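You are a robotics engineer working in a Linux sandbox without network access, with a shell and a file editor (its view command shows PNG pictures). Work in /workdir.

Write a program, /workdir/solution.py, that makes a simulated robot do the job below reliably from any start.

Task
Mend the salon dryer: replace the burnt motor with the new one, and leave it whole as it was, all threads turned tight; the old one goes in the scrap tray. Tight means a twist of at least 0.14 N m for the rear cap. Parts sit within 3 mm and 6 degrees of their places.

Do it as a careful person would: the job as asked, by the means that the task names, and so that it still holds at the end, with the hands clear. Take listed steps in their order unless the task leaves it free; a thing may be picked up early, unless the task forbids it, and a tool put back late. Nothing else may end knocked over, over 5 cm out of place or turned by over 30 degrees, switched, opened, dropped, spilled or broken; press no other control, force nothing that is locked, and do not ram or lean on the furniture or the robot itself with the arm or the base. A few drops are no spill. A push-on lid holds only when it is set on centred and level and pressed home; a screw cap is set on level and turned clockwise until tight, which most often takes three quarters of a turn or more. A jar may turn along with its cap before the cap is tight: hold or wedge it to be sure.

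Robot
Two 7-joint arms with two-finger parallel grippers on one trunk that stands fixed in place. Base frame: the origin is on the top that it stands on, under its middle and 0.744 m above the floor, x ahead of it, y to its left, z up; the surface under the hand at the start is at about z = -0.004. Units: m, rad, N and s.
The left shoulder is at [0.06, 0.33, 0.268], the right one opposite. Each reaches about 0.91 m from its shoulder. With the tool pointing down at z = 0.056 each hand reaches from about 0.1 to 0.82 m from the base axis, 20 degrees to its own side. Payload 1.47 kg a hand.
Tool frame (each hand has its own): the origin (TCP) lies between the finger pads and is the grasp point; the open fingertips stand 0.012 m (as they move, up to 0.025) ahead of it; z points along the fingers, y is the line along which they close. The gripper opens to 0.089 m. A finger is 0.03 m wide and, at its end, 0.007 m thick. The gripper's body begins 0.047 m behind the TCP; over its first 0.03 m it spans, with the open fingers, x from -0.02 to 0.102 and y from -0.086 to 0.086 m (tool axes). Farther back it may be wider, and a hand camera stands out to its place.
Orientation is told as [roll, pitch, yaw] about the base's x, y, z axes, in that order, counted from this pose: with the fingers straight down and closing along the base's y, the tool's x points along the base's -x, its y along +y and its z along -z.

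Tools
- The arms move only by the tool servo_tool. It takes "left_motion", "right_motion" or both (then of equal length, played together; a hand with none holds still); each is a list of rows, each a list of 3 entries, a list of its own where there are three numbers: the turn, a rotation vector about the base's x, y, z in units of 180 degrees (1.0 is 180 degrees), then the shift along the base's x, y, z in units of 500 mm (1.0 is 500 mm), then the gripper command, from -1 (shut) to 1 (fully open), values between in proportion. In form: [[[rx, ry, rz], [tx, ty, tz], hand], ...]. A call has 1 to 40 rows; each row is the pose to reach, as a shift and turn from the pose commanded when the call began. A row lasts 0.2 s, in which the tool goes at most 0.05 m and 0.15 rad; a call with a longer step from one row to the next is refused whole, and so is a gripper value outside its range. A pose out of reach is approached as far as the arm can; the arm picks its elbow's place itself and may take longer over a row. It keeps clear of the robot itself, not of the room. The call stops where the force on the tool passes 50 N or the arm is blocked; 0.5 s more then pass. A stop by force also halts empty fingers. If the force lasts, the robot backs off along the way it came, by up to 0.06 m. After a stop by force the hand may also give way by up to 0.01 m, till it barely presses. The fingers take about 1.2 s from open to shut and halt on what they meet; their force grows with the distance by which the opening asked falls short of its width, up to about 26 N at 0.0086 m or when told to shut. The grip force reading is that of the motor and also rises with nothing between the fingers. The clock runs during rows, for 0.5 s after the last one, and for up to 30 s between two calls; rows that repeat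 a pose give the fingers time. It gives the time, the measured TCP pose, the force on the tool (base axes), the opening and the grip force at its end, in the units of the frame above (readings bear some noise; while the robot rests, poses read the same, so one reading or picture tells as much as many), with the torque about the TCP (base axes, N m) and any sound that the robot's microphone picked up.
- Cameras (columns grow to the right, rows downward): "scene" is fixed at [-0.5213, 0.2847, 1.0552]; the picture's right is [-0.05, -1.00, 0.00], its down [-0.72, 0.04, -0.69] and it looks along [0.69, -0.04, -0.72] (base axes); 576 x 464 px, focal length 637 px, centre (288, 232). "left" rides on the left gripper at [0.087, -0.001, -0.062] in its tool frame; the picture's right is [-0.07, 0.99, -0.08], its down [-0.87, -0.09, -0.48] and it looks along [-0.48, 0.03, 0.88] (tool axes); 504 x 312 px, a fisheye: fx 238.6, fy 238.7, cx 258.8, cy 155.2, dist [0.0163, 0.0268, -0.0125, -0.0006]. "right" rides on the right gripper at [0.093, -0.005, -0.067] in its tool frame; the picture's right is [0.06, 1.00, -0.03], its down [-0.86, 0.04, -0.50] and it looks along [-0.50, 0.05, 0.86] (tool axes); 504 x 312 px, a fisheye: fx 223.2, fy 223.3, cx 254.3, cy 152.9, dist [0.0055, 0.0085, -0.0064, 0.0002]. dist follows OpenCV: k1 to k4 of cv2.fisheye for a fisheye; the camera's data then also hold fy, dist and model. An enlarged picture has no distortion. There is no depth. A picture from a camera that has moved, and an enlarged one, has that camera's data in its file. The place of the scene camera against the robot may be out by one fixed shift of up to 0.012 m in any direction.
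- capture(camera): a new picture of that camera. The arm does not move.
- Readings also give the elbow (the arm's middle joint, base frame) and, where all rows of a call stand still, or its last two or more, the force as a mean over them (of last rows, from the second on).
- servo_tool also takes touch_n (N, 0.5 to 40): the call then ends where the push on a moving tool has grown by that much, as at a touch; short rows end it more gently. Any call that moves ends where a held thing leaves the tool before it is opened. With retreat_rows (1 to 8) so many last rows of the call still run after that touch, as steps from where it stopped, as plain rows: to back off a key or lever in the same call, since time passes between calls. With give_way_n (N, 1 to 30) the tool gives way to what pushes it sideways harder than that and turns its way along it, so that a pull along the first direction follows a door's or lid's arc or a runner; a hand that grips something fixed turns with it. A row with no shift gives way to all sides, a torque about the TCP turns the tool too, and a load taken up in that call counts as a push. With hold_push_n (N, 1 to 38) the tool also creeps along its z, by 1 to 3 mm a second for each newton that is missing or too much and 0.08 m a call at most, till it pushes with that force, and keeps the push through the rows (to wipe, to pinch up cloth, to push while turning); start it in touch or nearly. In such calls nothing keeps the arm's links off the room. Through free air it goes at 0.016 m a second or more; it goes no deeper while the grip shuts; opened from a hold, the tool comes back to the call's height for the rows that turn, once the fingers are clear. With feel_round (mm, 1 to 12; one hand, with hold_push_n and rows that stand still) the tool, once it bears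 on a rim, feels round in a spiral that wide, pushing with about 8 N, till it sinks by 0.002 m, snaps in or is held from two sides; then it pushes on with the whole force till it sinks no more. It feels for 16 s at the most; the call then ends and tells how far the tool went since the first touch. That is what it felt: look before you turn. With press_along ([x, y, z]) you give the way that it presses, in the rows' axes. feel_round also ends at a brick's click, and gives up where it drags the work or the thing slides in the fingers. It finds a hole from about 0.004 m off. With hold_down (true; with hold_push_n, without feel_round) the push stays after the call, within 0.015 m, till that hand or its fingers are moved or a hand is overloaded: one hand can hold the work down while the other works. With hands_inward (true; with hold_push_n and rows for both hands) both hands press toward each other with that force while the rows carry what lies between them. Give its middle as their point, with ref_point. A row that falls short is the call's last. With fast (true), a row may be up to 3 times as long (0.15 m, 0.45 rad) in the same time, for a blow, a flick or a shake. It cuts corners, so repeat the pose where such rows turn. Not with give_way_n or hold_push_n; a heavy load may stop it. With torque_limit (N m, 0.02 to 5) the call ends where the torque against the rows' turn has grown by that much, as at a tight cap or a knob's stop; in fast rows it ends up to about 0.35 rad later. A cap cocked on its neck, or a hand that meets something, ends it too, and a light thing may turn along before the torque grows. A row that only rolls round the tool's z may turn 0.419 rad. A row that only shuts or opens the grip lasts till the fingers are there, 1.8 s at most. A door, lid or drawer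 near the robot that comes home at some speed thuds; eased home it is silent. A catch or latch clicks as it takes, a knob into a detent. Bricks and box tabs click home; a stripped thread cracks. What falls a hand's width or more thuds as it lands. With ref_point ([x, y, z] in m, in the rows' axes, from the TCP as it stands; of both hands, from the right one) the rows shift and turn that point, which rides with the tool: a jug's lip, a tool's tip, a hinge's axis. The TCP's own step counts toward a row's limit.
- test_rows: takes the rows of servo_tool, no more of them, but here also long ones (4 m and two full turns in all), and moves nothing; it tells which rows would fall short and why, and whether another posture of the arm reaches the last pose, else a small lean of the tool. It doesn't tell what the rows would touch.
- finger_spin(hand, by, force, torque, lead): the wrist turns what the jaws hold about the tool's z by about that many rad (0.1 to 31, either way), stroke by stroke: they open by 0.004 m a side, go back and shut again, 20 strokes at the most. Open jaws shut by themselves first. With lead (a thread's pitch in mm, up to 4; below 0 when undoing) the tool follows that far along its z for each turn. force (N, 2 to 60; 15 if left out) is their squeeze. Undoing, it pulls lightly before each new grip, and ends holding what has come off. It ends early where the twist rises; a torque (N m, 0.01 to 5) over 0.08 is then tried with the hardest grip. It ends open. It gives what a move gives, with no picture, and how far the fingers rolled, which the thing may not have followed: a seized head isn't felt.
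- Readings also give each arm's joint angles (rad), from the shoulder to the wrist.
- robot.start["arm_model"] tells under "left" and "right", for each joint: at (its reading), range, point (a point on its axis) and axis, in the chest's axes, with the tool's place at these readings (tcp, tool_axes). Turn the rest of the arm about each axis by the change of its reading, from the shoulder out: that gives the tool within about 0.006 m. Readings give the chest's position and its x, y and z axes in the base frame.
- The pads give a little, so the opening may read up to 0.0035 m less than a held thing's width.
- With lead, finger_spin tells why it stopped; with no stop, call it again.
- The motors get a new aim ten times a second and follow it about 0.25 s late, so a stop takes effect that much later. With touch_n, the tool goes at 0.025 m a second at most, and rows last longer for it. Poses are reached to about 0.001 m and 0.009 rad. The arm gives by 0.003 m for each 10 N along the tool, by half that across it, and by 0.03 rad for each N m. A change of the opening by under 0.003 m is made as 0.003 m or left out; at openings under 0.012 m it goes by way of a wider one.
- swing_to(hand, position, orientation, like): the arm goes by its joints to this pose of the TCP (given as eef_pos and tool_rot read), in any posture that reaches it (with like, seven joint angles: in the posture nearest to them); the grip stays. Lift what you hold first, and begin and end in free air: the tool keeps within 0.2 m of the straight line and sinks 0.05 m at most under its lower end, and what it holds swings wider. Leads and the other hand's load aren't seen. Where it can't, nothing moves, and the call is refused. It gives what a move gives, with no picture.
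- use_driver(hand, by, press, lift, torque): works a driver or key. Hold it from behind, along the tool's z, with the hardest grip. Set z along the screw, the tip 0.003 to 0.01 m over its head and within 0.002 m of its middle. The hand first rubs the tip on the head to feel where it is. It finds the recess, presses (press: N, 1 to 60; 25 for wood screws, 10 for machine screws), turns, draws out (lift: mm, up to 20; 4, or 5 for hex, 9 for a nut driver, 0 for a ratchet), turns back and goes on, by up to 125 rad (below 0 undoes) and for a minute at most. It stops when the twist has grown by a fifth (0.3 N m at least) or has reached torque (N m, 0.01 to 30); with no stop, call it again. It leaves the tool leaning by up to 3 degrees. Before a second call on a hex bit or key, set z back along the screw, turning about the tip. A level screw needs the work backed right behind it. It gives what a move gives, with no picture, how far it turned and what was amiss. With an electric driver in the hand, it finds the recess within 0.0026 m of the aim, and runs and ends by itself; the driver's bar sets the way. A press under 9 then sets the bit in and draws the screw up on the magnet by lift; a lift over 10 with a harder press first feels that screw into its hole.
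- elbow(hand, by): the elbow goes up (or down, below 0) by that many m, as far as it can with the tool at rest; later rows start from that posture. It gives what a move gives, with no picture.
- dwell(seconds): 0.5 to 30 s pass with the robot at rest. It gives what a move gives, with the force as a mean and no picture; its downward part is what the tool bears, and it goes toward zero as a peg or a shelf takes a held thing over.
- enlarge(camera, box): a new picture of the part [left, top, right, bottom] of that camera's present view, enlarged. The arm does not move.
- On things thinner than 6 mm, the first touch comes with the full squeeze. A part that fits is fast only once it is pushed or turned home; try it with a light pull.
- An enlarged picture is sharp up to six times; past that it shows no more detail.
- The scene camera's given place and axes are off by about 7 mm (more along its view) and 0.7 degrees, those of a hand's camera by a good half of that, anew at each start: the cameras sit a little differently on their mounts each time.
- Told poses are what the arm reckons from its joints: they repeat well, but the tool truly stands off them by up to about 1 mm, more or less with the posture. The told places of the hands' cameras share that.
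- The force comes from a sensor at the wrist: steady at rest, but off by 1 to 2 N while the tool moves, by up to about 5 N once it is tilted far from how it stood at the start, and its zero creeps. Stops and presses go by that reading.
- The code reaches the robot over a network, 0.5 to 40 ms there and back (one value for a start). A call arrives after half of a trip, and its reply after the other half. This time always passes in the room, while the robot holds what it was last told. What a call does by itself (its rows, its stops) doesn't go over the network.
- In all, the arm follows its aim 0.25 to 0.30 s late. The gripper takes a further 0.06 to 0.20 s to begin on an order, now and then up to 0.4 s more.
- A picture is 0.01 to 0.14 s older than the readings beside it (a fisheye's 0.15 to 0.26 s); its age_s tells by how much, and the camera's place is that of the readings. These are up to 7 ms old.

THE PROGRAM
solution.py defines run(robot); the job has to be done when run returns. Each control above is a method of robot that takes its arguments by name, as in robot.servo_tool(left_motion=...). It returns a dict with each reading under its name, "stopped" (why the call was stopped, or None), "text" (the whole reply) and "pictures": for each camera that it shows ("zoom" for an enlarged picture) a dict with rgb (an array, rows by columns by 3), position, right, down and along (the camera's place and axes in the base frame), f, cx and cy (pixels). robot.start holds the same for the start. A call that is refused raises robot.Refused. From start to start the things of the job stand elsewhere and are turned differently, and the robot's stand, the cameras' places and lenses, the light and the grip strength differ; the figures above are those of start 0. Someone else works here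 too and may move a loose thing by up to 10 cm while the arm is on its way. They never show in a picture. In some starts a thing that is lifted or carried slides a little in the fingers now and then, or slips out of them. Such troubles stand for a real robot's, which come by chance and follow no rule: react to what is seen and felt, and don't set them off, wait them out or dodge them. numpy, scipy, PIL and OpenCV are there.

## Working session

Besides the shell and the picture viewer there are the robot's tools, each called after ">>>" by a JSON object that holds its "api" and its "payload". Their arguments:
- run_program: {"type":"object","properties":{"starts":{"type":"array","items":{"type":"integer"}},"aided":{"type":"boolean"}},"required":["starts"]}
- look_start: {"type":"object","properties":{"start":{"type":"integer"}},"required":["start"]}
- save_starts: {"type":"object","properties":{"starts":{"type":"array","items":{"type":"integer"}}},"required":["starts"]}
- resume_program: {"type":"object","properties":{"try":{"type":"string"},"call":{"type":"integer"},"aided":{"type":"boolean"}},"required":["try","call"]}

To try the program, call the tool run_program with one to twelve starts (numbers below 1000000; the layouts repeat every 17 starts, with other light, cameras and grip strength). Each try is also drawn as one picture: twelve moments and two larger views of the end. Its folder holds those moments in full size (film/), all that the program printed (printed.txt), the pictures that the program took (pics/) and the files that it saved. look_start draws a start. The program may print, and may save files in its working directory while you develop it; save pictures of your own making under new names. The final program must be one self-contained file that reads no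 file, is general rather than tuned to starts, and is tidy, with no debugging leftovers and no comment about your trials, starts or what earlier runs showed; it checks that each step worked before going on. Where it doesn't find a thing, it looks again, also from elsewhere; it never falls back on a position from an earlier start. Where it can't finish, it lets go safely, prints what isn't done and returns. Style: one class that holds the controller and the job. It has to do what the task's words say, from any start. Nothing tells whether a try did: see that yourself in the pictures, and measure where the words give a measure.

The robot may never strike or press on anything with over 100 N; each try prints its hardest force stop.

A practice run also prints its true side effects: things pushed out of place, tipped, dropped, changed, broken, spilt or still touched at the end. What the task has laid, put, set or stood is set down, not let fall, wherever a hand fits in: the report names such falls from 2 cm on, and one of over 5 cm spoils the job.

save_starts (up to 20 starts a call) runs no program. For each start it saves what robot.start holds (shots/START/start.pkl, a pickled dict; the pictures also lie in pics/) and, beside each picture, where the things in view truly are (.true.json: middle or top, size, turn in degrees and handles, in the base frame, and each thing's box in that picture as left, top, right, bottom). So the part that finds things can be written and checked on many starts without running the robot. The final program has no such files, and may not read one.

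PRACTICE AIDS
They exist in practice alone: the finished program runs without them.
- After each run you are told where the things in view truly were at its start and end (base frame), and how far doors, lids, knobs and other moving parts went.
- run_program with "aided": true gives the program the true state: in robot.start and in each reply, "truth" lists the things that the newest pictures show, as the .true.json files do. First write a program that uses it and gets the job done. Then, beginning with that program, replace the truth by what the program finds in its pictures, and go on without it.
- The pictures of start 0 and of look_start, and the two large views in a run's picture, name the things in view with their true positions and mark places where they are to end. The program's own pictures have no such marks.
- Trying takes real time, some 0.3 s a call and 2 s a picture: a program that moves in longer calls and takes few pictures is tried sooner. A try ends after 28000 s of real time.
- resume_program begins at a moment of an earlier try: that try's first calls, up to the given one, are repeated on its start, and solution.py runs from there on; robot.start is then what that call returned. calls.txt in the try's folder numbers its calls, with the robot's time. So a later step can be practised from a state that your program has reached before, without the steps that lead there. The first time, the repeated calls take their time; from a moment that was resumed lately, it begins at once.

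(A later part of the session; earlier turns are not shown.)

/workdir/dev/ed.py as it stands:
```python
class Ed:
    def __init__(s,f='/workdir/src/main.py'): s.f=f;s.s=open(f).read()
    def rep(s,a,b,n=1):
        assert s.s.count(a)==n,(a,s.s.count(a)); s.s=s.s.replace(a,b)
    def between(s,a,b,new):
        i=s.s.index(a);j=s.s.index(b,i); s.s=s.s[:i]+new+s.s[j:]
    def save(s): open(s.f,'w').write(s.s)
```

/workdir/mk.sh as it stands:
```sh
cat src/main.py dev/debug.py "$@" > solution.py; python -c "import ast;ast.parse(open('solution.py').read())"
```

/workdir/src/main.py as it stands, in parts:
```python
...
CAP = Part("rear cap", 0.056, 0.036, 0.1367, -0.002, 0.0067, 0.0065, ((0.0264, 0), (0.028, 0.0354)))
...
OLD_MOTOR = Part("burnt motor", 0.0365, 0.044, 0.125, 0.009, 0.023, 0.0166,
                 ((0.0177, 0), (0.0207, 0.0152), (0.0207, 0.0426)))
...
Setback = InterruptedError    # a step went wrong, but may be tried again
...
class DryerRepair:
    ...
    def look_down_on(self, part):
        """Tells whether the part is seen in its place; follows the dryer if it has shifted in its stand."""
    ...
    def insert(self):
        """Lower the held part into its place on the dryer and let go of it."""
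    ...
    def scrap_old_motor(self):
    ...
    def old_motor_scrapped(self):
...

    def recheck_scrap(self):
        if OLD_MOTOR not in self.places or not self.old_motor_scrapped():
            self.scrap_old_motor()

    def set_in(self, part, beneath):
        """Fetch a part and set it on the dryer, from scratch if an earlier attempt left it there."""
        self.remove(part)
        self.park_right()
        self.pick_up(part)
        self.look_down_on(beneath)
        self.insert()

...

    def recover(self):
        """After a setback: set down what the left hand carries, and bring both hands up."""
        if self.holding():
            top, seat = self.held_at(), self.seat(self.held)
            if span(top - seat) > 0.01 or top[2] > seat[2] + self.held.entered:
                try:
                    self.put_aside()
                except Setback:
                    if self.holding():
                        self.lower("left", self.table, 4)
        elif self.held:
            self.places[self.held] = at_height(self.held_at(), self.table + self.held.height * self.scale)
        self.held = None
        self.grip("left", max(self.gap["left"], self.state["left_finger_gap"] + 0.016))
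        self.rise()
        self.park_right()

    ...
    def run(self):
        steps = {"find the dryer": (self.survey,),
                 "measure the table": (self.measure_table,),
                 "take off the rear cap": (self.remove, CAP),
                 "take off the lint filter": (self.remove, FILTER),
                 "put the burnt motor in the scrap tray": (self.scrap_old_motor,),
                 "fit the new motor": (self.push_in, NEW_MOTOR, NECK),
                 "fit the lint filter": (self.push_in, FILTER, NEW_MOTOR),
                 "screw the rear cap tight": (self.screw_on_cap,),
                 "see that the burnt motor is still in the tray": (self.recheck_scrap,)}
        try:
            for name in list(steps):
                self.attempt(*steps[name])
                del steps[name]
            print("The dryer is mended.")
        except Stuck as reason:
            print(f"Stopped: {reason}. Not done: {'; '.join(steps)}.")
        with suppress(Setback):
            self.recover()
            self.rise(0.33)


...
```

>>> {"api": "run_program", "payload": {"starts": [112,113,114,115,116,121,123,126], "aided": true}}

```text
start 112: the program ran to its end; ended at 670 s after 407 calls; force stops 0; side effects: none; picture: runs/038_start112/film.png
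truly, at the start (base frame, m): new motor middle [0.218, 0.034, 0.013], turned 138.0 degrees; lint filter middle [0.336, 0.213, 0.111], turned -86.0 degrees; rear cap middle [0.336, 0.213, 0.11], turned 54.0 degrees; scrap top [0.266, 0.431, -0.005], turned -87.0 degrees; salon dryer middle [0.342, 0.134, 0.048], turned -86.0 degrees; leaflet middle [0.557, 0.277, 0.134], turned -97.0 degrees; scrap tray middle [0.266, 0.431, 0.004], turned -87.0 degrees
truly, at the end (base frame, m): lint filter middle [0.336, 0.212, 0.111], turned 89.0 degrees; rear cap middle [0.336, 0.213, 0.109], turned -135.0 degrees; burnt motor middle [0.271, 0.434, 0.017], turned -92.0 degrees; scrap top [0.266, 0.431, -0.005], turned -87.0 degrees; scrap tray middle [0.266, 0.431, 0.004], turned -87.0 degrees; salon dryer middle [0.341, 0.134, 0.048], turned -86.0 degrees; leaflet middle [0.573, 0.276, 0.134], turned -99.0 degrees
Setback: toppled on purpose
Setback: stopped in row 11 (left hand): the arm was blocked; the commanded pose is now the measured one
The dryer is mended.

start 113: the program ran to its end; ended at 927 s after 743 calls; force stops 0; side effects: none; picture: runs/038_start113/film.png
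truly, at the start (base frame, m): new motor middle [0.383, 0.164, 0.021], turned -89.0 degrees; lint filter middle [0.323, 0.078, 0.121], turned -141.0 degrees; rear cap middle [0.323, 0.078, 0.121], turned 27.0 degrees; scrap top [0.335, 0.241, 0.002], turned -141.0 degrees; leaflet middle [0.571, -0.074, 0.142], turned -140.0 degrees; salon dryer middle [0.26, 0.027, 0.056], turned -141.0 degrees; scrap tray middle [0.335, 0.241, 0.011], turned -141.0 degrees
truly, at the end (base frame, m): lint filter middle [0.323, 0.076, 0.121], turned -132.0 degrees; rear cap middle [0.323, 0.077, 0.119], turned -83.0 degrees; burnt motor middle [0.337, 0.242, 0.025], turned 145.0 degrees; scrap top [0.335, 0.241, 0.002], turned -141.0 degrees; scrap tray middle [0.335, 0.241, 0.011], turned -141.0 degrees; salon dryer middle [0.259, 0.027, 0.056], turned -142.0 degrees
Setback: toppled on purpose
Setback: stopped in row 4 (left hand): the held thing left the tool; the commanded pose is now the measured one
Setback: toppled on purpose
The dryer is mended.

start 114: the program ran to its end; ended at 885 s after 700 calls; force stops 0; side effects: none; picture: runs/038_start114/film.png
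truly, at the start (base frame, m): new motor middle [0.277, 0.29, 0.017], turned -131.0 degrees; lint filter middle [0.364, 0.139, 0.111], turned -130.0 degrees; rear cap middle [0.364, 0.139, 0.109], turned -130.0 degrees; scrap top [0.476, 0.294, 0.0], turned -130.0 degrees; salon dryer middle [0.315, 0.081, 0.05], turned -130.0 degrees; leaflet middle [0.553, -0.046, 0.137], turned -131.0 degrees; scrap tray middle [0.476, 0.294, 0.008], turned -130.0 degrees
truly, at the end (base frame, m): rear cap middle [0.364, 0.138, 0.109], turned 134.0 degrees; burnt motor middle [0.476, 0.296, 0.021], turned -23.0 degrees; scrap top [0.476, 0.294, 0.0], turned -130.0 degrees; scrap tray middle [0.476, 0.294, 0.008], turned -130.0 degrees; salon dryer middle [0.315, 0.081, 0.05], turned -131.0 degrees; leaflet middle [0.553, -0.046, 0.137], turned -131.0 degrees
Setback: toppled on purpose
Setback: toppled on purpose
The dryer is mended.

start 115: the program ran to its end; ended at 908 s after 728 calls; force stops 0; side effects: none; picture: runs/038_start115/film.png
truly, at the start (base frame, m): new motor middle [0.015, 0.188, 0.014], turned 25.0 degrees; lint filter middle [0.324, 0.128, 0.108], turned -136.0 degrees; rear cap middle [0.324, 0.128, 0.108], turned 32.0 degrees; scrap top [0.378, 0.291, -0.003], turned -133.0 degrees; leaflet middle [0.465, 0.025, 0.123], turned -140.0 degrees; salon dryer middle [0.27, 0.075, 0.048], turned -136.0 degrees; scrap tray middle [0.378, 0.291, 0.006], turned -133.0 degrees
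truly, at the end (base frame, m): lint filter middle [0.324, 0.127, 0.108], turned -136.0 degrees; rear cap middle [0.324, 0.128, 0.107], turned 169.0 degrees; burnt motor middle [0.379, 0.294, 0.018], turned -48.0 degrees; scrap top [0.378, 0.291, -0.003], turned -133.0 degrees; scrap tray middle [0.378, 0.291, 0.006], turned -133.0 degrees; salon dryer middle [0.269, 0.075, 0.048], turned -136.0 degrees; leaflet middle [0.465, 0.025, 0.123], turned -140.0 degrees
Setback: toppled on purpose
Setback: stopped in row 1 (left hand): the held thing left the tool; the commanded pose is now the measured one
Setback: toppled on purpose
The dryer is mended.

start 116: the simulator could not run this start; take another

start 121: the program ran to its end; ended at 815 s after 572 calls; force stops 0; side effects: none; picture: runs/038_start121/film.png
truly, at the start (base frame, m): new motor middle [0.233, 0.208, 0.02], turned -109.0 degrees; lint filter middle [0.322, 0.18, 0.12], turned -94.0 degrees; rear cap middle [0.322, 0.18, 0.118], turned -94.0 degrees; scrap top [0.24, 0.345, 0.001], turned -43.0 degrees; leaflet middle [0.56, 0.102, 0.133], turned -102.0 degrees; salon dryer middle [0.317, 0.099, 0.055], turned -94.0 degrees; scrap tray middle [0.24, 0.345, 0.011], turned -43.0 degrees
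truly, at the end (base frame, m): lint filter middle [0.323, 0.179, 0.12], turned -102.0 degrees; rear cap middle [0.323, 0.179, 0.118], turned 76.0 degrees; burnt motor middle [0.249, 0.35, 0.024], turned -133.0 degrees; scrap top [0.24, 0.345, 0.001], turned -43.0 degrees; scrap tray middle [0.24, 0.345, 0.011], turned -43.0 degrees; salon dryer middle [0.317, 0.099, 0.055], turned -94.0 degrees
Setback: stopped in row 11 (left hand): the arm was blocked; the commanded pose is now the measured one
Setback: toppled on purpose
Setback: stopped in row 4 (left hand): the held thing left the tool; the commanded pose is now the measured one
The dryer is mended.

start 123: the program ran to its end; ended at 885 s after 725 calls; force stops 0; side effects: none; picture: runs/038_start123/film.png
truly, at the start (base frame, m): new motor middle [0.186, 0.085, 0.014], turned 172.0 degrees; lint filter middle [0.347, 0.214, 0.111], turned -90.0 degrees; rear cap middle [0.347, 0.214, 0.11], turned 43.0 degrees; scrap top [0.241, 0.384, -0.005], turned -119.0 degrees; salon dryer middle [0.347, 0.135, 0.048], turned -90.0 degrees; leaflet middle [0.601, 0.088, 0.13], turned -94.0 degrees; scrap tray middle [0.241, 0.384, 0.003], turned -119.0 degrees
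truly, at the end (base frame, m): lint filter middle [0.348, 0.213, 0.111], turned -91.0 degrees; rear cap middle [0.348, 0.214, 0.109], turned -13.0 degrees; burnt motor middle [0.243, 0.387, 0.017], turned -27.0 degrees; scrap top [0.241, 0.384, -0.005], turned -119.0 degrees; scrap tray middle [0.241, 0.384, 0.003], turned -119.0 degrees; salon dryer middle [0.347, 0.135, 0.048], turned -91.0 degrees
Setback: toppled on purpose
Setback: toppled on purpose
The dryer is mended.

start 126: the program ran to its end; ended at 1079 s after 906 calls; force stops 0; side effects: none; picture: runs/038_start126/film.png
truly, at the start (base frame, m): new motor middle [0.327, 0.182, 0.016], turned 70.0 degrees; lint filter middle [0.291, 0.073, 0.117], turned -132.0 degrees; rear cap middle [0.291, 0.073, 0.116], turned 36.0 degrees; scrap top [0.442, 0.25, -0.002], turned -133.0 degrees; leaflet middle [0.507, -0.035, 0.13], turned -139.0 degrees; salon dryer middle [0.237, 0.013, 0.052], turned -132.0 degrees; scrap tray middle [0.442, 0.25, 0.006], turned -133.0 degrees
truly, at the end (base frame, m): rear cap middle [0.291, 0.073, 0.115], turned 170.0 degrees; burnt motor middle [0.445, 0.253, 0.02], turned 178.0 degrees; scrap top [0.442, 0.25, -0.002], turned -133.0 degrees; scrap tray middle [0.442, 0.25, 0.006], turned -133.0 degrees; leaflet middle [0.507, -0.035, 0.13], turned -139.0 degrees; salon dryer middle [0.237, 0.013, 0.052], turned -133.0 degrees
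Setback: toppled on purpose
Setback: the fingers did not close on the motor's can
Setback: stopped in row 5 (left hand): the held thing left the tool; the commanded pose is now the measured one
Setback: toppled on purpose
The dryer is mended.
```

```bash
cd /workdir && grep -h "was blocked" runs/038_*/log.txt | grep -v ^Setback | cut -c1-200; grep -h -E "^(LYING|STOOD)" runs/038_*/log.txt | sed 's/array//; s/np.float64//' | cut -c1-130; grep -B12 "did not close" runs/038_start126/log.txt | cut -c1-180
```

```text
  230 383.8 l topple<_after<set_in p[322.9 563.6 110.6] r[-0.042, 1.412, -0.572] F[-0.2, 1.0, -0.3] Tz0.13 g0.0367 the left wrist leant on something, up to 79 N stops so far: 1 stopped in row 11 (left
  142 268.9 l topple<_after<<lambda> p[487.3 404.5 136.2] r[-0.01, 1.145, -1.184] F[0.6, 0.1, -0.5] Tz0.01 g0.0375 the left wrist leant on something, up to 14 N stops so far: 1 stopped in row 11 (left
LYING (([0.4566, 0.2733, 0.0202]), (1.5707963267948966)) TRUE [0.457, 0.282, 0.019] top 0.043 tilt 90 yaw 1.0
STOOD [0.4626 0.3043 0.0441] TRUE [0.457, 0.33, 0.021] top 0.043 tilt 0 yaw -95.0
LYING (([0.4356, 0.3253, 0.0202]), (5.3930673886624785)) TRUE [0.44, 0.32, 0.019] top 0.042 tilt 90 yaw 38.0
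STOOD [0.4626 0.3043 0.0441] TRUE [0.456, 0.333, 0.021] top 0.043 tilt 0 yaw -89.0
LYING (([0.2647, 0.4263, 0.0163]), (6.230825429619756)) TRUE [0.272, 0.425, 0.016] top 0.042 tilt 90 yaw 85.0
STOOD [0.2827 0.4323 0.0385] TRUE [0.28, 0.457, 0.017] top 0.038 tilt 0 yaw -34.0
LYING (([0.3007, 0.4123, 0.0163]), (2.199114857512855)) TRUE [0.295, 0.418, 0.016] top 0.038 tilt 90 yaw -143.0
STOOD [0.2827 0.4323 0.0385] TRUE [0.279, 0.45, 0.017] top 0.038 tilt 0 yaw 3.0
LYING (([0.4598, 0.3791, 0.0133]), (0.5235987755982988)) TRUE [0.466, 0.382, 0.013] top 0.036 tilt 90 yaw -60.0
STOOD [0.4828 0.3921 0.0358] TRUE [0.474, 0.413, 0.014] top 0.035 tilt 0 yaw -77.0
LYING (([0.4718, 0.3621, 0.0133]), (1.413716694115407)) TRUE [0.473, 0.369, 0.013] top 0.038 tilt 90 yaw -10.0
STOOD [0.4828 0.3921 0.0358] TRUE [0.471, 0.417, 0.014] top 0.035 tilt 0 yaw -151.0
LYING (([0.5158, 0.3864, 0.0189]), (2.5132741228718345)) TRUE [0.508, 0.39, 0.018] top 0.042 tilt 90 yaw 55.0
STOOD [0.4868 0.4044 0.0425] TRUE [0.468, 0.416, 0.02] top 0.042 tilt 0 yaw -130.0
LYING (([0.3949, 0.4263, 0.0127]), (2.0420352248333655)) TRUE [0.391, 0.434, 0.012] top 0.038 tilt 90 yaw -152.0
STOOD [0.3829 0.4483 0.036 ] TRUE [0.377, 0.475, 0.014] top 0.035 tilt 0 yaw -66.0
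LYING (([0.4129, 0.4353, 0.0127]), (2.6179938779914944)) TRUE [0.405, 0.44, 0.012] top 0.041 tilt 90 yaw -119.0
STOOD [0.3829 0.4483 0.036 ] TRUE [0.378, 0.473, 0.014] top 0.035 tilt 0 yaw -36.0
LYING (([0.2749, 0.4574, 0.0156]), (5.1312680008633285)) TRUE [0.279, 0.451, 0.015] top 0.036 tilt 90 yaw 25.0
LYING (([0.2769, 0.4054, 0.0156]), (4.5553093477052)) TRUE [0.276, 0.398, 0.015] top 0.043 tilt 90 yaw 172.0
STOOD [0.2789 0.4364 0.0395] TRUE [0.272, 0.459, 0.017] top 0.039 tilt 0 yaw 172.0
LYING (([0.2869, 0.4034, 0.0156]), (1.8849555921538759)) TRUE [0.285, 0.412, 0.015] top 0.039 tilt 90 yaw 18.0
STOOD [0.2789 0.4364 0.0395] TRUE [0.275, 0.458, 0.017] top 0.039 tilt 0 yaw -161.0
SIGHT burnt motor [ 0.0069 -0.3156  0.0395] -> None TRUE [0.279, 0.451, 0.015] top 0.036 tilt 90 yaw 25.0
  312 393.1 l grip<lookouts<search_lying p[190.6  38.2 419.9] r[-0.003, 0.3, 1.991] F[-0.9, 0.3, -0.6] Tz0.03 g0.0888
  313 395.4 l swing<try_swing<go_to_lookout p[365.8 425.  419.8] r[0.0, 0.298, -2.838] F[-0.3, 0.0, 0.0] Tz0.02 g0.0888
  316 401.4 l swing<try_swing<search_lying p[343.  474.8 353.9] r[0.002, 0.0, 0.206] F[-0.9, -0.2, -0.6] Tz0.02 g0.0888
LYING (array([0.2749, 0.4574, 0.0156]), np.float64(5.1312680008633285)) TRUE [0.279, 0.451, 0.015] top 0.036 tilt 90 yaw 25.0
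  319 404.6 l grip<open_round<stand_up p[343.1 474.7 353.9] r[0.002, 0.0, 0.204] F[-0.6, 0.0, -0.6] Tz0.01 g0.0588
   open motor's can 
  320 410.4 l swing<try_swing<reach_for p[275.3 457.3 213.9] r[0.0, -0.002, 2.075] F[-0.2, 0.1, -0.3] Tz0.01 g0.0588
REACH [0.2749 0.4574 0.0276] [-1.6  0. ]
  322 416.4 l move_clear<stand_up<search_part p[274.5 457.   77.3] r[0.0, -0.002, 2.077] F[-0.4, -0.1, -0.8] Tz0.02 g0.0588
  323 422.0 l lower<stand_up<search_part p[275.4 457.8  28. ] r[0.0, -0.002, 2.077] F[-0.5, -0.2, -0.2] Tz0.0 g0.0588
  324 423.6 l grip<squeeze<stand_up p[275.4 457.8  28. ] r[0.0, -0.002, 2.077] F[-0.5, 0.0, -0.4] Tz0.01 g0.0
Setback: the fingers did not close on the motor's can
```

```bash
cd /workdir && python - <<'EOF'
import sys; sys.path.insert(0,'dev')
from ed import Ed
e=Ed('src/main.py')
e.between('    def recheck_scrap','    def set_in','')
e.rep('''    def recover(self):''','''    def look_over_work(self):
        if OLD_MOTOR not in self.places or not self.old_motor_scrapped():
            self.scrap_old_motor()
        if not self.look_down_on(CAP):
            raise Setback("the rear cap is not seen on the dryer")

    def recover(self):''')
e.rep('''"see that the burnt motor is still in the tray": (self.recheck_scrap,)''','''"look over the work": (self.look_over_work,)''')
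e.save()
EOF
sh mk.sh
```

```text
(no output)
```

>>> {"api": "run_program", "payload": {"starts": [130,131,132,133,134,135,136,137,138,139,140,141], "aided": true}}

```text
start 130: the program ran to its end; ended at 509 s after 302 calls; force stops 0; side effects: none; picture: runs/039_start130/film.png
truly, at the start (base frame, m): new motor middle [0.383, 0.164, 0.021], turned -89.0 degrees; lint filter middle [0.323, 0.078, 0.121], turned -141.0 degrees; rear cap middle [0.323, 0.078, 0.121], turned 27.0 degrees; scrap top [0.335, 0.241, 0.002], turned -141.0 degrees; leaflet middle [0.571, -0.074, 0.142], turned -140.0 degrees; salon dryer middle [0.26, 0.027, 0.056], turned -141.0 degrees; scrap tray middle [0.335, 0.241, 0.011], turned -141.0 degrees
truly, at the end (base frame, m): lint filter middle [0.323, 0.076, 0.121], turned -143.0 degrees; rear cap middle [0.323, 0.077, 0.119], turned -88.0 degrees; burnt motor middle [0.338, 0.24, 0.025], turned 163.0 degrees; scrap top [0.335, 0.241, 0.002], turned -141.0 degrees; salon dryer middle [0.26, 0.027, 0.056], turned -142.0 degrees; scrap tray middle [0.335, 0.241, 0.011], turned -141.0 degrees; leaflet middle [0.571, -0.074, 0.142], turned -140.0 degrees
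The dryer is mended.

start 131: the program ran to its end; ended at 492 s after 286 calls; force stops 0; side effects: none; picture: runs/039_start131/film.png
truly, at the start (base frame, m): new motor middle [0.277, 0.29, 0.017], turned -131.0 degrees; lint filter middle [0.364, 0.139, 0.111], turned -130.0 degrees; rear cap middle [0.364, 0.139, 0.109], turned -130.0 degrees; scrap top [0.476, 0.294, 0.0], turned -130.0 degrees; salon dryer middle [0.315, 0.081, 0.05], turned -130.0 degrees; leaflet middle [0.553, -0.046, 0.137], turned -131.0 degrees; scrap tray middle [0.476, 0.294, 0.008], turned -130.0 degrees
truly, at the end (base frame, m): lint filter middle [0.364, 0.138, 0.111], turned -130.0 degrees; rear cap middle [0.364, 0.138, 0.109], turned 135.0 degrees; burnt motor middle [0.474, 0.292, 0.021], turned 177.0 degrees; scrap top [0.476, 0.294, 0.0], turned -130.0 degrees; salon dryer middle [0.315, 0.081, 0.05], turned -131.0 degrees; leaflet middle [0.553, -0.046, 0.137], turned -131.0 degrees; scrap tray middle [0.476, 0.294, 0.008], turned -130.0 degrees
The dryer is mended.

start 132: the program ran to its end; ended at 543 s after 328 calls; force stops 0; side effects: none; picture: runs/039_start132/film.png
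truly, at the start (base frame, m): new motor middle [0.015, 0.188, 0.014], turned 25.0 degrees; lint filter middle [0.324, 0.128, 0.108], turned -136.0 degrees; rear cap middle [0.324, 0.128, 0.108], turned 32.0 degrees; scrap top [0.378, 0.291, -0.003], turned -133.0 degrees; leaflet middle [0.465, 0.025, 0.123], turned -140.0 degrees; salon dryer middle [0.27, 0.075, 0.048], turned -136.0 degrees; scrap tray middle [0.378, 0.291, 0.006], turned -133.0 degrees
truly, at the end (base frame, m): lint filter middle [0.324, 0.127, 0.108], turned 33.0 degrees; rear cap middle [0.324, 0.128, 0.107], turned 172.0 degrees; burnt motor middle [0.386, 0.292, 0.018], turned -177.0 degrees; scrap top [0.378, 0.291, -0.003], turned -133.0 degrees; salon dryer middle [0.269, 0.075, 0.048], turned -136.0 degrees; leaflet middle [0.465, 0.025, 0.123], turned -140.0 degrees; scrap tray middle [0.378, 0.291, 0.006], turned -133.0 degrees
The dryer is mended.

start 133: the program ran to its end; ended at 509 s after 296 calls; force stops 0; side effects: none; picture: runs/039_start133/film.png
truly, at the start (base frame, m): new motor middle [0.353, -0.027, 0.018], turned 27.0 degrees; lint filter middle [0.248, 0.055, 0.113], turned -135.0 degrees; rear cap middle [0.248, 0.055, 0.112], turned 21.0 degrees; scrap top [0.314, 0.257, 0.001], turned -168.0 degrees; scrap tray middle [0.314, 0.257, 0.01], turned -168.0 degrees; leaflet middle [0.457, -0.118, 0.121], turned -133.0 degrees; salon dryer middle [0.194, 0.001, 0.052], turned -135.0 degrees
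truly, at the end (base frame, m): lint filter middle [0.249, 0.055, 0.113], turned -135.0 degrees; rear cap middle [0.248, 0.055, 0.111], turned -77.0 degrees; burnt motor middle [0.313, 0.258, 0.022], turned 167.0 degrees; scrap top [0.314, 0.257, 0.001], turned -168.0 degrees; salon dryer middle [0.194, 0.001, 0.052], turned -136.0 degrees; leaflet middle [0.457, -0.118, 0.121], turned -133.0 degrees; scrap tray middle [0.314, 0.257, 0.01], turned -168.0 degrees
The dryer is mended.

start 134: the program ran to its end; ended at 487 s after 360 calls; force stops 0; side effects: hd burnt was dropped, not set down; picture: runs/039_start134/film.png
truly, at the start (base frame, m): new motor middle [0.104, 0.1, 0.016], turned 33.0 degrees; lint filter middle [0.325, 0.114, 0.11], turned -139.0 degrees; rear cap middle [0.325, 0.114, 0.109], turned -11.0 degrees; scrap top [0.345, 0.294, -0.001], turned -83.0 degrees; leaflet middle [0.471, -0.109, 0.123], turned -145.0 degrees; salon dryer middle [0.268, 0.065, 0.05], turned -139.0 degrees; scrap tray middle [0.345, 0.294, 0.008], turned -83.0 degrees
truly, at the end (base frame, m): new motor middle [0.104, 0.1, 0.016], turned 33.0 degrees; lint filter middle [0.492, 0.252, 0.005], turned -168.0 degrees; rear cap middle [0.447, 0.16, 0.012], turned -28.0 degrees; burnt motor middle [0.355, 0.33, 0.02], turned -177.0 degrees; scrap top [0.345, 0.296, -0.001], turned -83.0 degrees; leaflet middle [0.471, -0.109, 0.123], turned -145.0 degrees; salon dryer middle [0.268, 0.065, 0.05], turned -139.0 degrees
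Setback: stopped (left hand): the held thing left the tool; the commanded pose is now the measured one
Stopped: the burnt motor is not to be seen on the table. Not done: put the burnt motor in the scrap tray; fit the new motor; fit the lint filter; screw the rear cap tight; look over the work.

start 135: the program ran to its end; ended at 513 s after 306 calls; force stops 0; side effects: none; picture: runs/039_start135/film.png
truly, at the start (base frame, m): new motor middle [0.012, 0.199, 0.021], turned -126.0 degrees; lint filter middle [0.234, 0.199, 0.119], turned -88.0 degrees; rear cap middle [0.234, 0.199, 0.119], turned 88.0 degrees; scrap top [0.275, 0.366, 0.002], turned -84.0 degrees; leaflet middle [0.533, 0.109, 0.126], turned -91.0 degrees; salon dryer middle [0.237, 0.12, 0.056], turned -88.0 degrees; scrap tray middle [0.275, 0.366, 0.011], turned -84.0 degrees
truly, at the end (base frame, m): lint filter middle [0.235, 0.199, 0.12], turned -88.0 degrees; rear cap middle [0.235, 0.199, 0.118], turned -47.0 degrees; burnt motor middle [0.284, 0.364, 0.025], turned -174.0 degrees; scrap top [0.275, 0.366, 0.002], turned -84.0 degrees; salon dryer middle [0.237, 0.12, 0.056], turned -88.0 degrees; leaflet middle [0.533, 0.109, 0.126], turned -91.0 degrees; scrap tray middle [0.275, 0.366, 0.011], turned -84.0 degrees
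The dryer is mended.

start 136: the program ran to its end; ended at 496 s after 299 calls; force stops 0; side effects: none; picture: runs/039_start136/film.png
truly, at the start (base frame, m): new motor middle [0.321, 0.059, 0.018], turned -73.0 degrees; lint filter middle [0.247, 0.111, 0.117], turned -133.0 degrees; rear cap middle [0.247, 0.111, 0.116], turned -46.0 degrees; scrap top [0.234, 0.308, 0.0], turned -78.0 degrees; leaflet middle [0.495, 0.006, 0.139], turned -134.0 degrees; salon dryer middle [0.192, 0.053, 0.054], turned -133.0 degrees; scrap tray middle [0.234, 0.308, 0.009], turned -78.0 degrees
truly, at the end (base frame, m): lint filter middle [0.247, 0.11, 0.118], turned -133.0 degrees; rear cap middle [0.247, 0.111, 0.116], turned -138.0 degrees; burnt motor middle [0.247, 0.307, 0.022], turned 171.0 degrees; scrap top [0.234, 0.308, 0.0], turned -78.0 degrees; salon dryer middle [0.192, 0.053, 0.054], turned -134.0 degrees; leaflet middle [0.495, 0.006, 0.139], turned -134.0 degrees; scrap tray middle [0.234, 0.308, 0.009], turned -78.0 degrees
The dryer is mended.

start 137: the program ran to its end; ended at 556 s after 333 calls; force stops 0; side effects: none; picture: runs/039_start137/film.png
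truly, at the start (base frame, m): new motor middle [0.107, 0.205, 0.018], turned 12.0 degrees; lint filter middle [0.313, 0.25, 0.113], turned -86.0 degrees; rear cap middle [0.313, 0.25, 0.112], turned 6.0 degrees; scrap top [0.192, 0.321, 0.001], turned -82.0 degrees; leaflet middle [0.551, 0.165, 0.13], turned -97.0 degrees; salon dryer middle [0.318, 0.174, 0.052], turned -86.0 degrees; scrap tray middle [0.192, 0.321, 0.008], turned -82.0 degrees
truly, at the end (base frame, m): lint filter middle [0.314, 0.25, 0.113], turned -93.0 degrees; rear cap middle [0.314, 0.25, 0.111], turned 159.0 degrees; burnt motor middle [0.211, 0.321, 0.022], turned -161.0 degrees; scrap top [0.192, 0.321, 0.001], turned -82.0 degrees; salon dryer middle [0.318, 0.174, 0.052], turned -87.0 degrees; leaflet middle [0.551, 0.165, 0.13], turned -97.0 degrees; scrap tray middle [0.192, 0.321, 0.008], turned -82.0 degrees
The dryer is mended.

start 138: the program ran to its end; ended at 529 s after 309 calls; force stops 0; side effects: none; picture: runs/039_start138/film.png
truly, at the start (base frame, m): new motor middle [0.233, 0.208, 0.02], turned -109.0 degrees; lint filter middle [0.322, 0.18, 0.12], turned -94.0 degrees; rear cap middle [0.322, 0.18, 0.118], turned -94.0 degrees; scrap top [0.24, 0.345, 0.001], turned -43.0 degrees; leaflet middle [0.56, 0.102, 0.133], turned -102.0 degrees; salon dryer middle [0.317, 0.099, 0.055], turned -94.0 degrees; scrap tray middle [0.24, 0.345, 0.011], turned -43.0 degrees
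truly, at the end (base frame, m): lint filter middle [0.323, 0.179, 0.12], turned -94.0 degrees; rear cap middle [0.323, 0.18, 0.118], turned 85.0 degrees; burnt motor middle [0.248, 0.347, 0.024], turned 179.0 degrees; scrap top [0.24, 0.345, 0.001], turned -43.0 degrees; salon dryer middle [0.317, 0.099, 0.055], turned -94.0 degrees; leaflet middle [0.56, 0.102, 0.133], turned -102.0 degrees; scrap tray middle [0.24, 0.345, 0.011], turned -43.0 degrees
The dryer is mended.

start 139: the program ran to its end; ended at 515 s after 303 calls; force stops 0; side effects: none; picture: runs/039_start139/film.png
truly, at the start (base frame, m): new motor middle [0.226, 0.195, 0.014], turned 29.0 degrees; lint filter middle [0.356, 0.145, 0.109], turned -128.0 degrees; rear cap middle [0.356, 0.145, 0.108], turned -10.0 degrees; scrap top [0.274, 0.311, -0.003], turned -120.0 degrees; leaflet middle [0.514, -0.002, 0.131], turned -139.0 degrees; salon dryer middle [0.309, 0.085, 0.048], turned -128.0 degrees; scrap tray middle [0.274, 0.311, 0.005], turned -120.0 degrees
truly, at the end (base frame, m): lint filter middle [0.356, 0.144, 0.109], turned -128.0 degrees; rear cap middle [0.356, 0.144, 0.107], turned 159.0 degrees; burnt motor middle [0.272, 0.31, 0.018], turned 176.0 degrees; scrap top [0.274, 0.311, -0.003], turned -120.0 degrees; salon dryer middle [0.308, 0.085, 0.048], turned -129.0 degrees; leaflet middle [0.514, -0.002, 0.131], turned -139.0 degrees; scrap tray middle [0.274, 0.311, 0.005], turned -120.0 degrees
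The dryer is mended.

start 140: the program ran to its end; ended at 530 s after 329 calls; force stops 0; side effects: none; picture: runs/039_start140/film.png
truly, at the start (base frame, m): new motor middle [0.186, 0.085, 0.014], turned 172.0 degrees; lint filter middle [0.347, 0.214, 0.111], turned -90.0 degrees; rear cap middle [0.347, 0.214, 0.11], turned 43.0 degrees; scrap top [0.241, 0.384, -0.005], turned -119.0 degrees; leaflet middle [0.601, 0.088, 0.13], turned -94.0 degrees; salon dryer middle [0.347, 0.135, 0.048], turned -90.0 degrees; scrap tray middle [0.241, 0.384, 0.003], turned -119.0 degrees
truly, at the end (base frame, m): lint filter middle [0.348, 0.213, 0.111], turned -86.0 degrees; rear cap middle [0.348, 0.214, 0.109], turned -18.0 degrees; burnt motor middle [0.246, 0.38, 0.017], turned -165.0 degrees; scrap top [0.241, 0.384, -0.005], turned -119.0 degrees; salon dryer middle [0.347, 0.135, 0.048], turned -91.0 degrees; leaflet middle [0.601, 0.088, 0.13], turned -94.0 degrees; scrap tray middle [0.241, 0.384, 0.003], turned -119.0 degrees
The dryer is mended.

start 141: the program ran to its end; ended at 505 s after 298 calls; force stops 0; side effects: none; picture: runs/039_start141/film.png
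truly, at the start (base frame, m): new motor middle [0.076, 0.135, 0.017], turned -68.0 degrees; lint filter middle [0.292, 0.141, 0.117], turned -130.0 degrees; rear cap middle [0.292, 0.141, 0.116], turned -12.0 degrees; scrap top [0.272, 0.315, -0.001], turned -123.0 degrees; leaflet middle [0.474, 0.039, 0.133], turned -143.0 degrees; salon dryer middle [0.24, 0.08, 0.053], turned -130.0 degrees; scrap tray middle [0.272, 0.315, 0.008], turned -123.0 degrees
truly, at the end (base frame, m): lint filter middle [0.292, 0.14, 0.117], turned -131.0 degrees; rear cap middle [0.292, 0.14, 0.115], turned 118.0 degrees; burnt motor middle [0.277, 0.316, 0.021], turned 178.0 degrees; scrap top [0.272, 0.315, -0.001], turned -123.0 degrees; salon dryer middle [0.24, 0.079, 0.053], turned -131.0 degrees; leaflet middle [0.474, 0.039, 0.133], turned -143.0 degrees; scrap tray middle [0.272, 0.315, 0.008], turned -123.0 degrees
The dryer is mended.
```

```bash
cd /workdir && ls && ls runs | tail -30 && cat mk.sh && wc -l src/main.py && grep -n burnt runs/039_start134/log.txt | cut -c1-400 | tail -30
```

```text
data
dev
lay.py
mk.sh
mont.py
pics
pics.py
runs
shots
show.py
solution.py
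src
start0
topd.py
view
zooms.py
033_start10
033_start102
033_start11
033_start2
033_start5
033_start8
034_start102
034_start108
035_start102
036_start102
037_start102
038_start112
038_start113
038_start114
038_start115
038_start121
038_start123
038_start126
039_start130
039_start131
039_start132
039_start133
039_start134
039_start135
039_start136
039_start137
039_start138
039_start139
039_start140
039_start141
cat src/main.py dev/debug.py "$@" > solution.py; python -c "import ast;ast.parse(open('solution.py').read())"
1126 src/main.py
183:SIGHT burnt motor [0.4907 0.2643 0.0376] -> None TRUE [0.355, 0.33, 0.02] top 0.041 tilt 180 yaw -177.0
184:SIGHT burnt motor [ 0.0147 -0.2517  0.0376] -> None TRUE [0.355, 0.33, 0.02] top 0.041 tilt 180 yaw -177.0
186:SIGHT burnt motor [0.0987 0.1043 0.0376] -> None TRUE [0.355, 0.33, 0.02] top 0.041 tilt 180 yaw -177.0
187:SIGHT burnt motor [0.4467 0.1603 0.0376] -> None TRUE [0.355, 0.33, 0.02] top 0.041 tilt 180 yaw -177.0
188:SIGHT burnt motor [0.3827 0.3363 0.0376] -> None TRUE [0.355, 0.33, 0.02] top 0.041 tilt 180 yaw -177.0
189:SIGHT burnt motor [0.1467 0.1963 0.0376] -> None TRUE [0.355, 0.33, 0.02] top 0.041 tilt 180 yaw -177.0
190:SIGHT burnt motor [0.8547 0.1523 0.0376] -> None TRUE [0.355, 0.33, 0.02] top 0.041 tilt 180 yaw -177.0
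191:SIGHT burnt motor [-0.0133 -0.3157  0.0376] -> None TRUE [0.355, 0.33, 0.02] top 0.041 tilt 180 yaw -177.0
192:SIGHT burnt motor [0.3507 0.1003 0.0376] -> None TRUE [0.355, 0.33, 0.02] top 0.041 tilt 180 yaw -177.0
193:SIGHT burnt motor [-0.2653 -0.0557  0.0376] -> None TRUE [0.355, 0.33, 0.02] top 0.041 tilt 180 yaw -177.0
194:SIGHT burnt motor [ 0.1307 -0.2557  0.0376] -> None TRUE [0.355, 0.33, 0.02] top 0.041 tilt 180 yaw -177.0
196:SIGHT burnt motor [0.1067 0.0963 0.0376] -> None TRUE [0.355, 0.33, 0.02] top 0.041 tilt 180 yaw -177.0
197:SIGHT burnt motor [0.4427 0.1563 0.0376] -> None TRUE [0.355, 0.33, 0.02] top 0.041 tilt 180 yaw -177.0
198:SIGHT burnt motor [ 0.2547 -0.3157  0.0376] -> None TRUE [0.355, 0.33, 0.02] top 0.041 tilt 180 yaw -177.0
199:SIGHT burnt motor [ 0.1267 -0.2717  0.0376] -> None TRUE [0.355, 0.33, 0.02] top 0.041 tilt 180 yaw -177.0
200:SIGHT burnt motor [0.0787 0.1803 0.0376] -> None TRUE [0.355, 0.33, 0.02] top 0.041 tilt 180 yaw -177.0
201:SIGHT burnt motor [0.3627 0.3403 0.0376] -> None TRUE [0.355, 0.33, 0.02] top 0.041 tilt 180 yaw -177.0
202:SIGHT burnt motor [0.4827 0.2363 0.0376] -> None TRUE [0.355, 0.33, 0.02] top 0.041 tilt 180 yaw -177.0
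203:SIGHT burnt motor [0.3067 0.2363 0.0376] -> None TRUE [0.355, 0.33, 0.02] top 0.041 tilt 180 yaw -177.0
204:SIGHT burnt motor [0.3427 0.1403 0.0376] -> None TRUE [0.355, 0.33, 0.02] top 0.041 tilt 180 yaw -177.0
206:SIGHT burnt motor [0.4427 0.1723 0.0376] -> None TRUE [0.355, 0.33, 0.02] top 0.041 tilt 180 yaw -177.0
207:SIGHT burnt motor [0.5427 0.8043 0.0376] -> None TRUE [0.355, 0.33, 0.02] top 0.041 tilt 180 yaw -177.0
208:SIGHT burnt motor [0.4707 0.8043 0.0376] -> None TRUE [0.355, 0.33, 0.02] top 0.041 tilt 180 yaw -177.0
209:SIGHT burnt motor [0.4867 0.2763 0.0376] -> None TRUE [0.355, 0.33, 0.02] top 0.041 tilt 180 yaw -177.0
210:SIGHT burnt motor [0.1787 0.4283 0.0376] -> None TRUE [0.355, 0.33, 0.02] top 0.041 tilt 180 yaw -177.0
211:SIGHT burnt motor [0.3627 0.3323 0.0376] -> None TRUE [0.355, 0.33, 0.02] top 0.041 tilt 180 yaw -177.0
212:SIGHT burnt motor [0.1587 0.2763 0.0376] -> None TRUE [0.355, 0.33, 0.02] top 0.041 tilt 180 yaw -177.0
213:SIGHT burnt motor [0.8547 0.4443 0.0376] -> None TRUE [0.355, 0.33, 0.02] top 0.041 tilt 180 yaw -177.0
214:SIGHT burnt motor [0.2987 0.3283 0.0376] -> None TRUE [0.355, 0.33, 0.02] top 0.041 tilt 180 yaw -177.0
235:Stopped: the burnt motor is not to be seen on the table. Not done: put the burnt motor in the scrap tray; fit the new motor; fit the lint filter; screw the rear cap tight; look over the work.
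```

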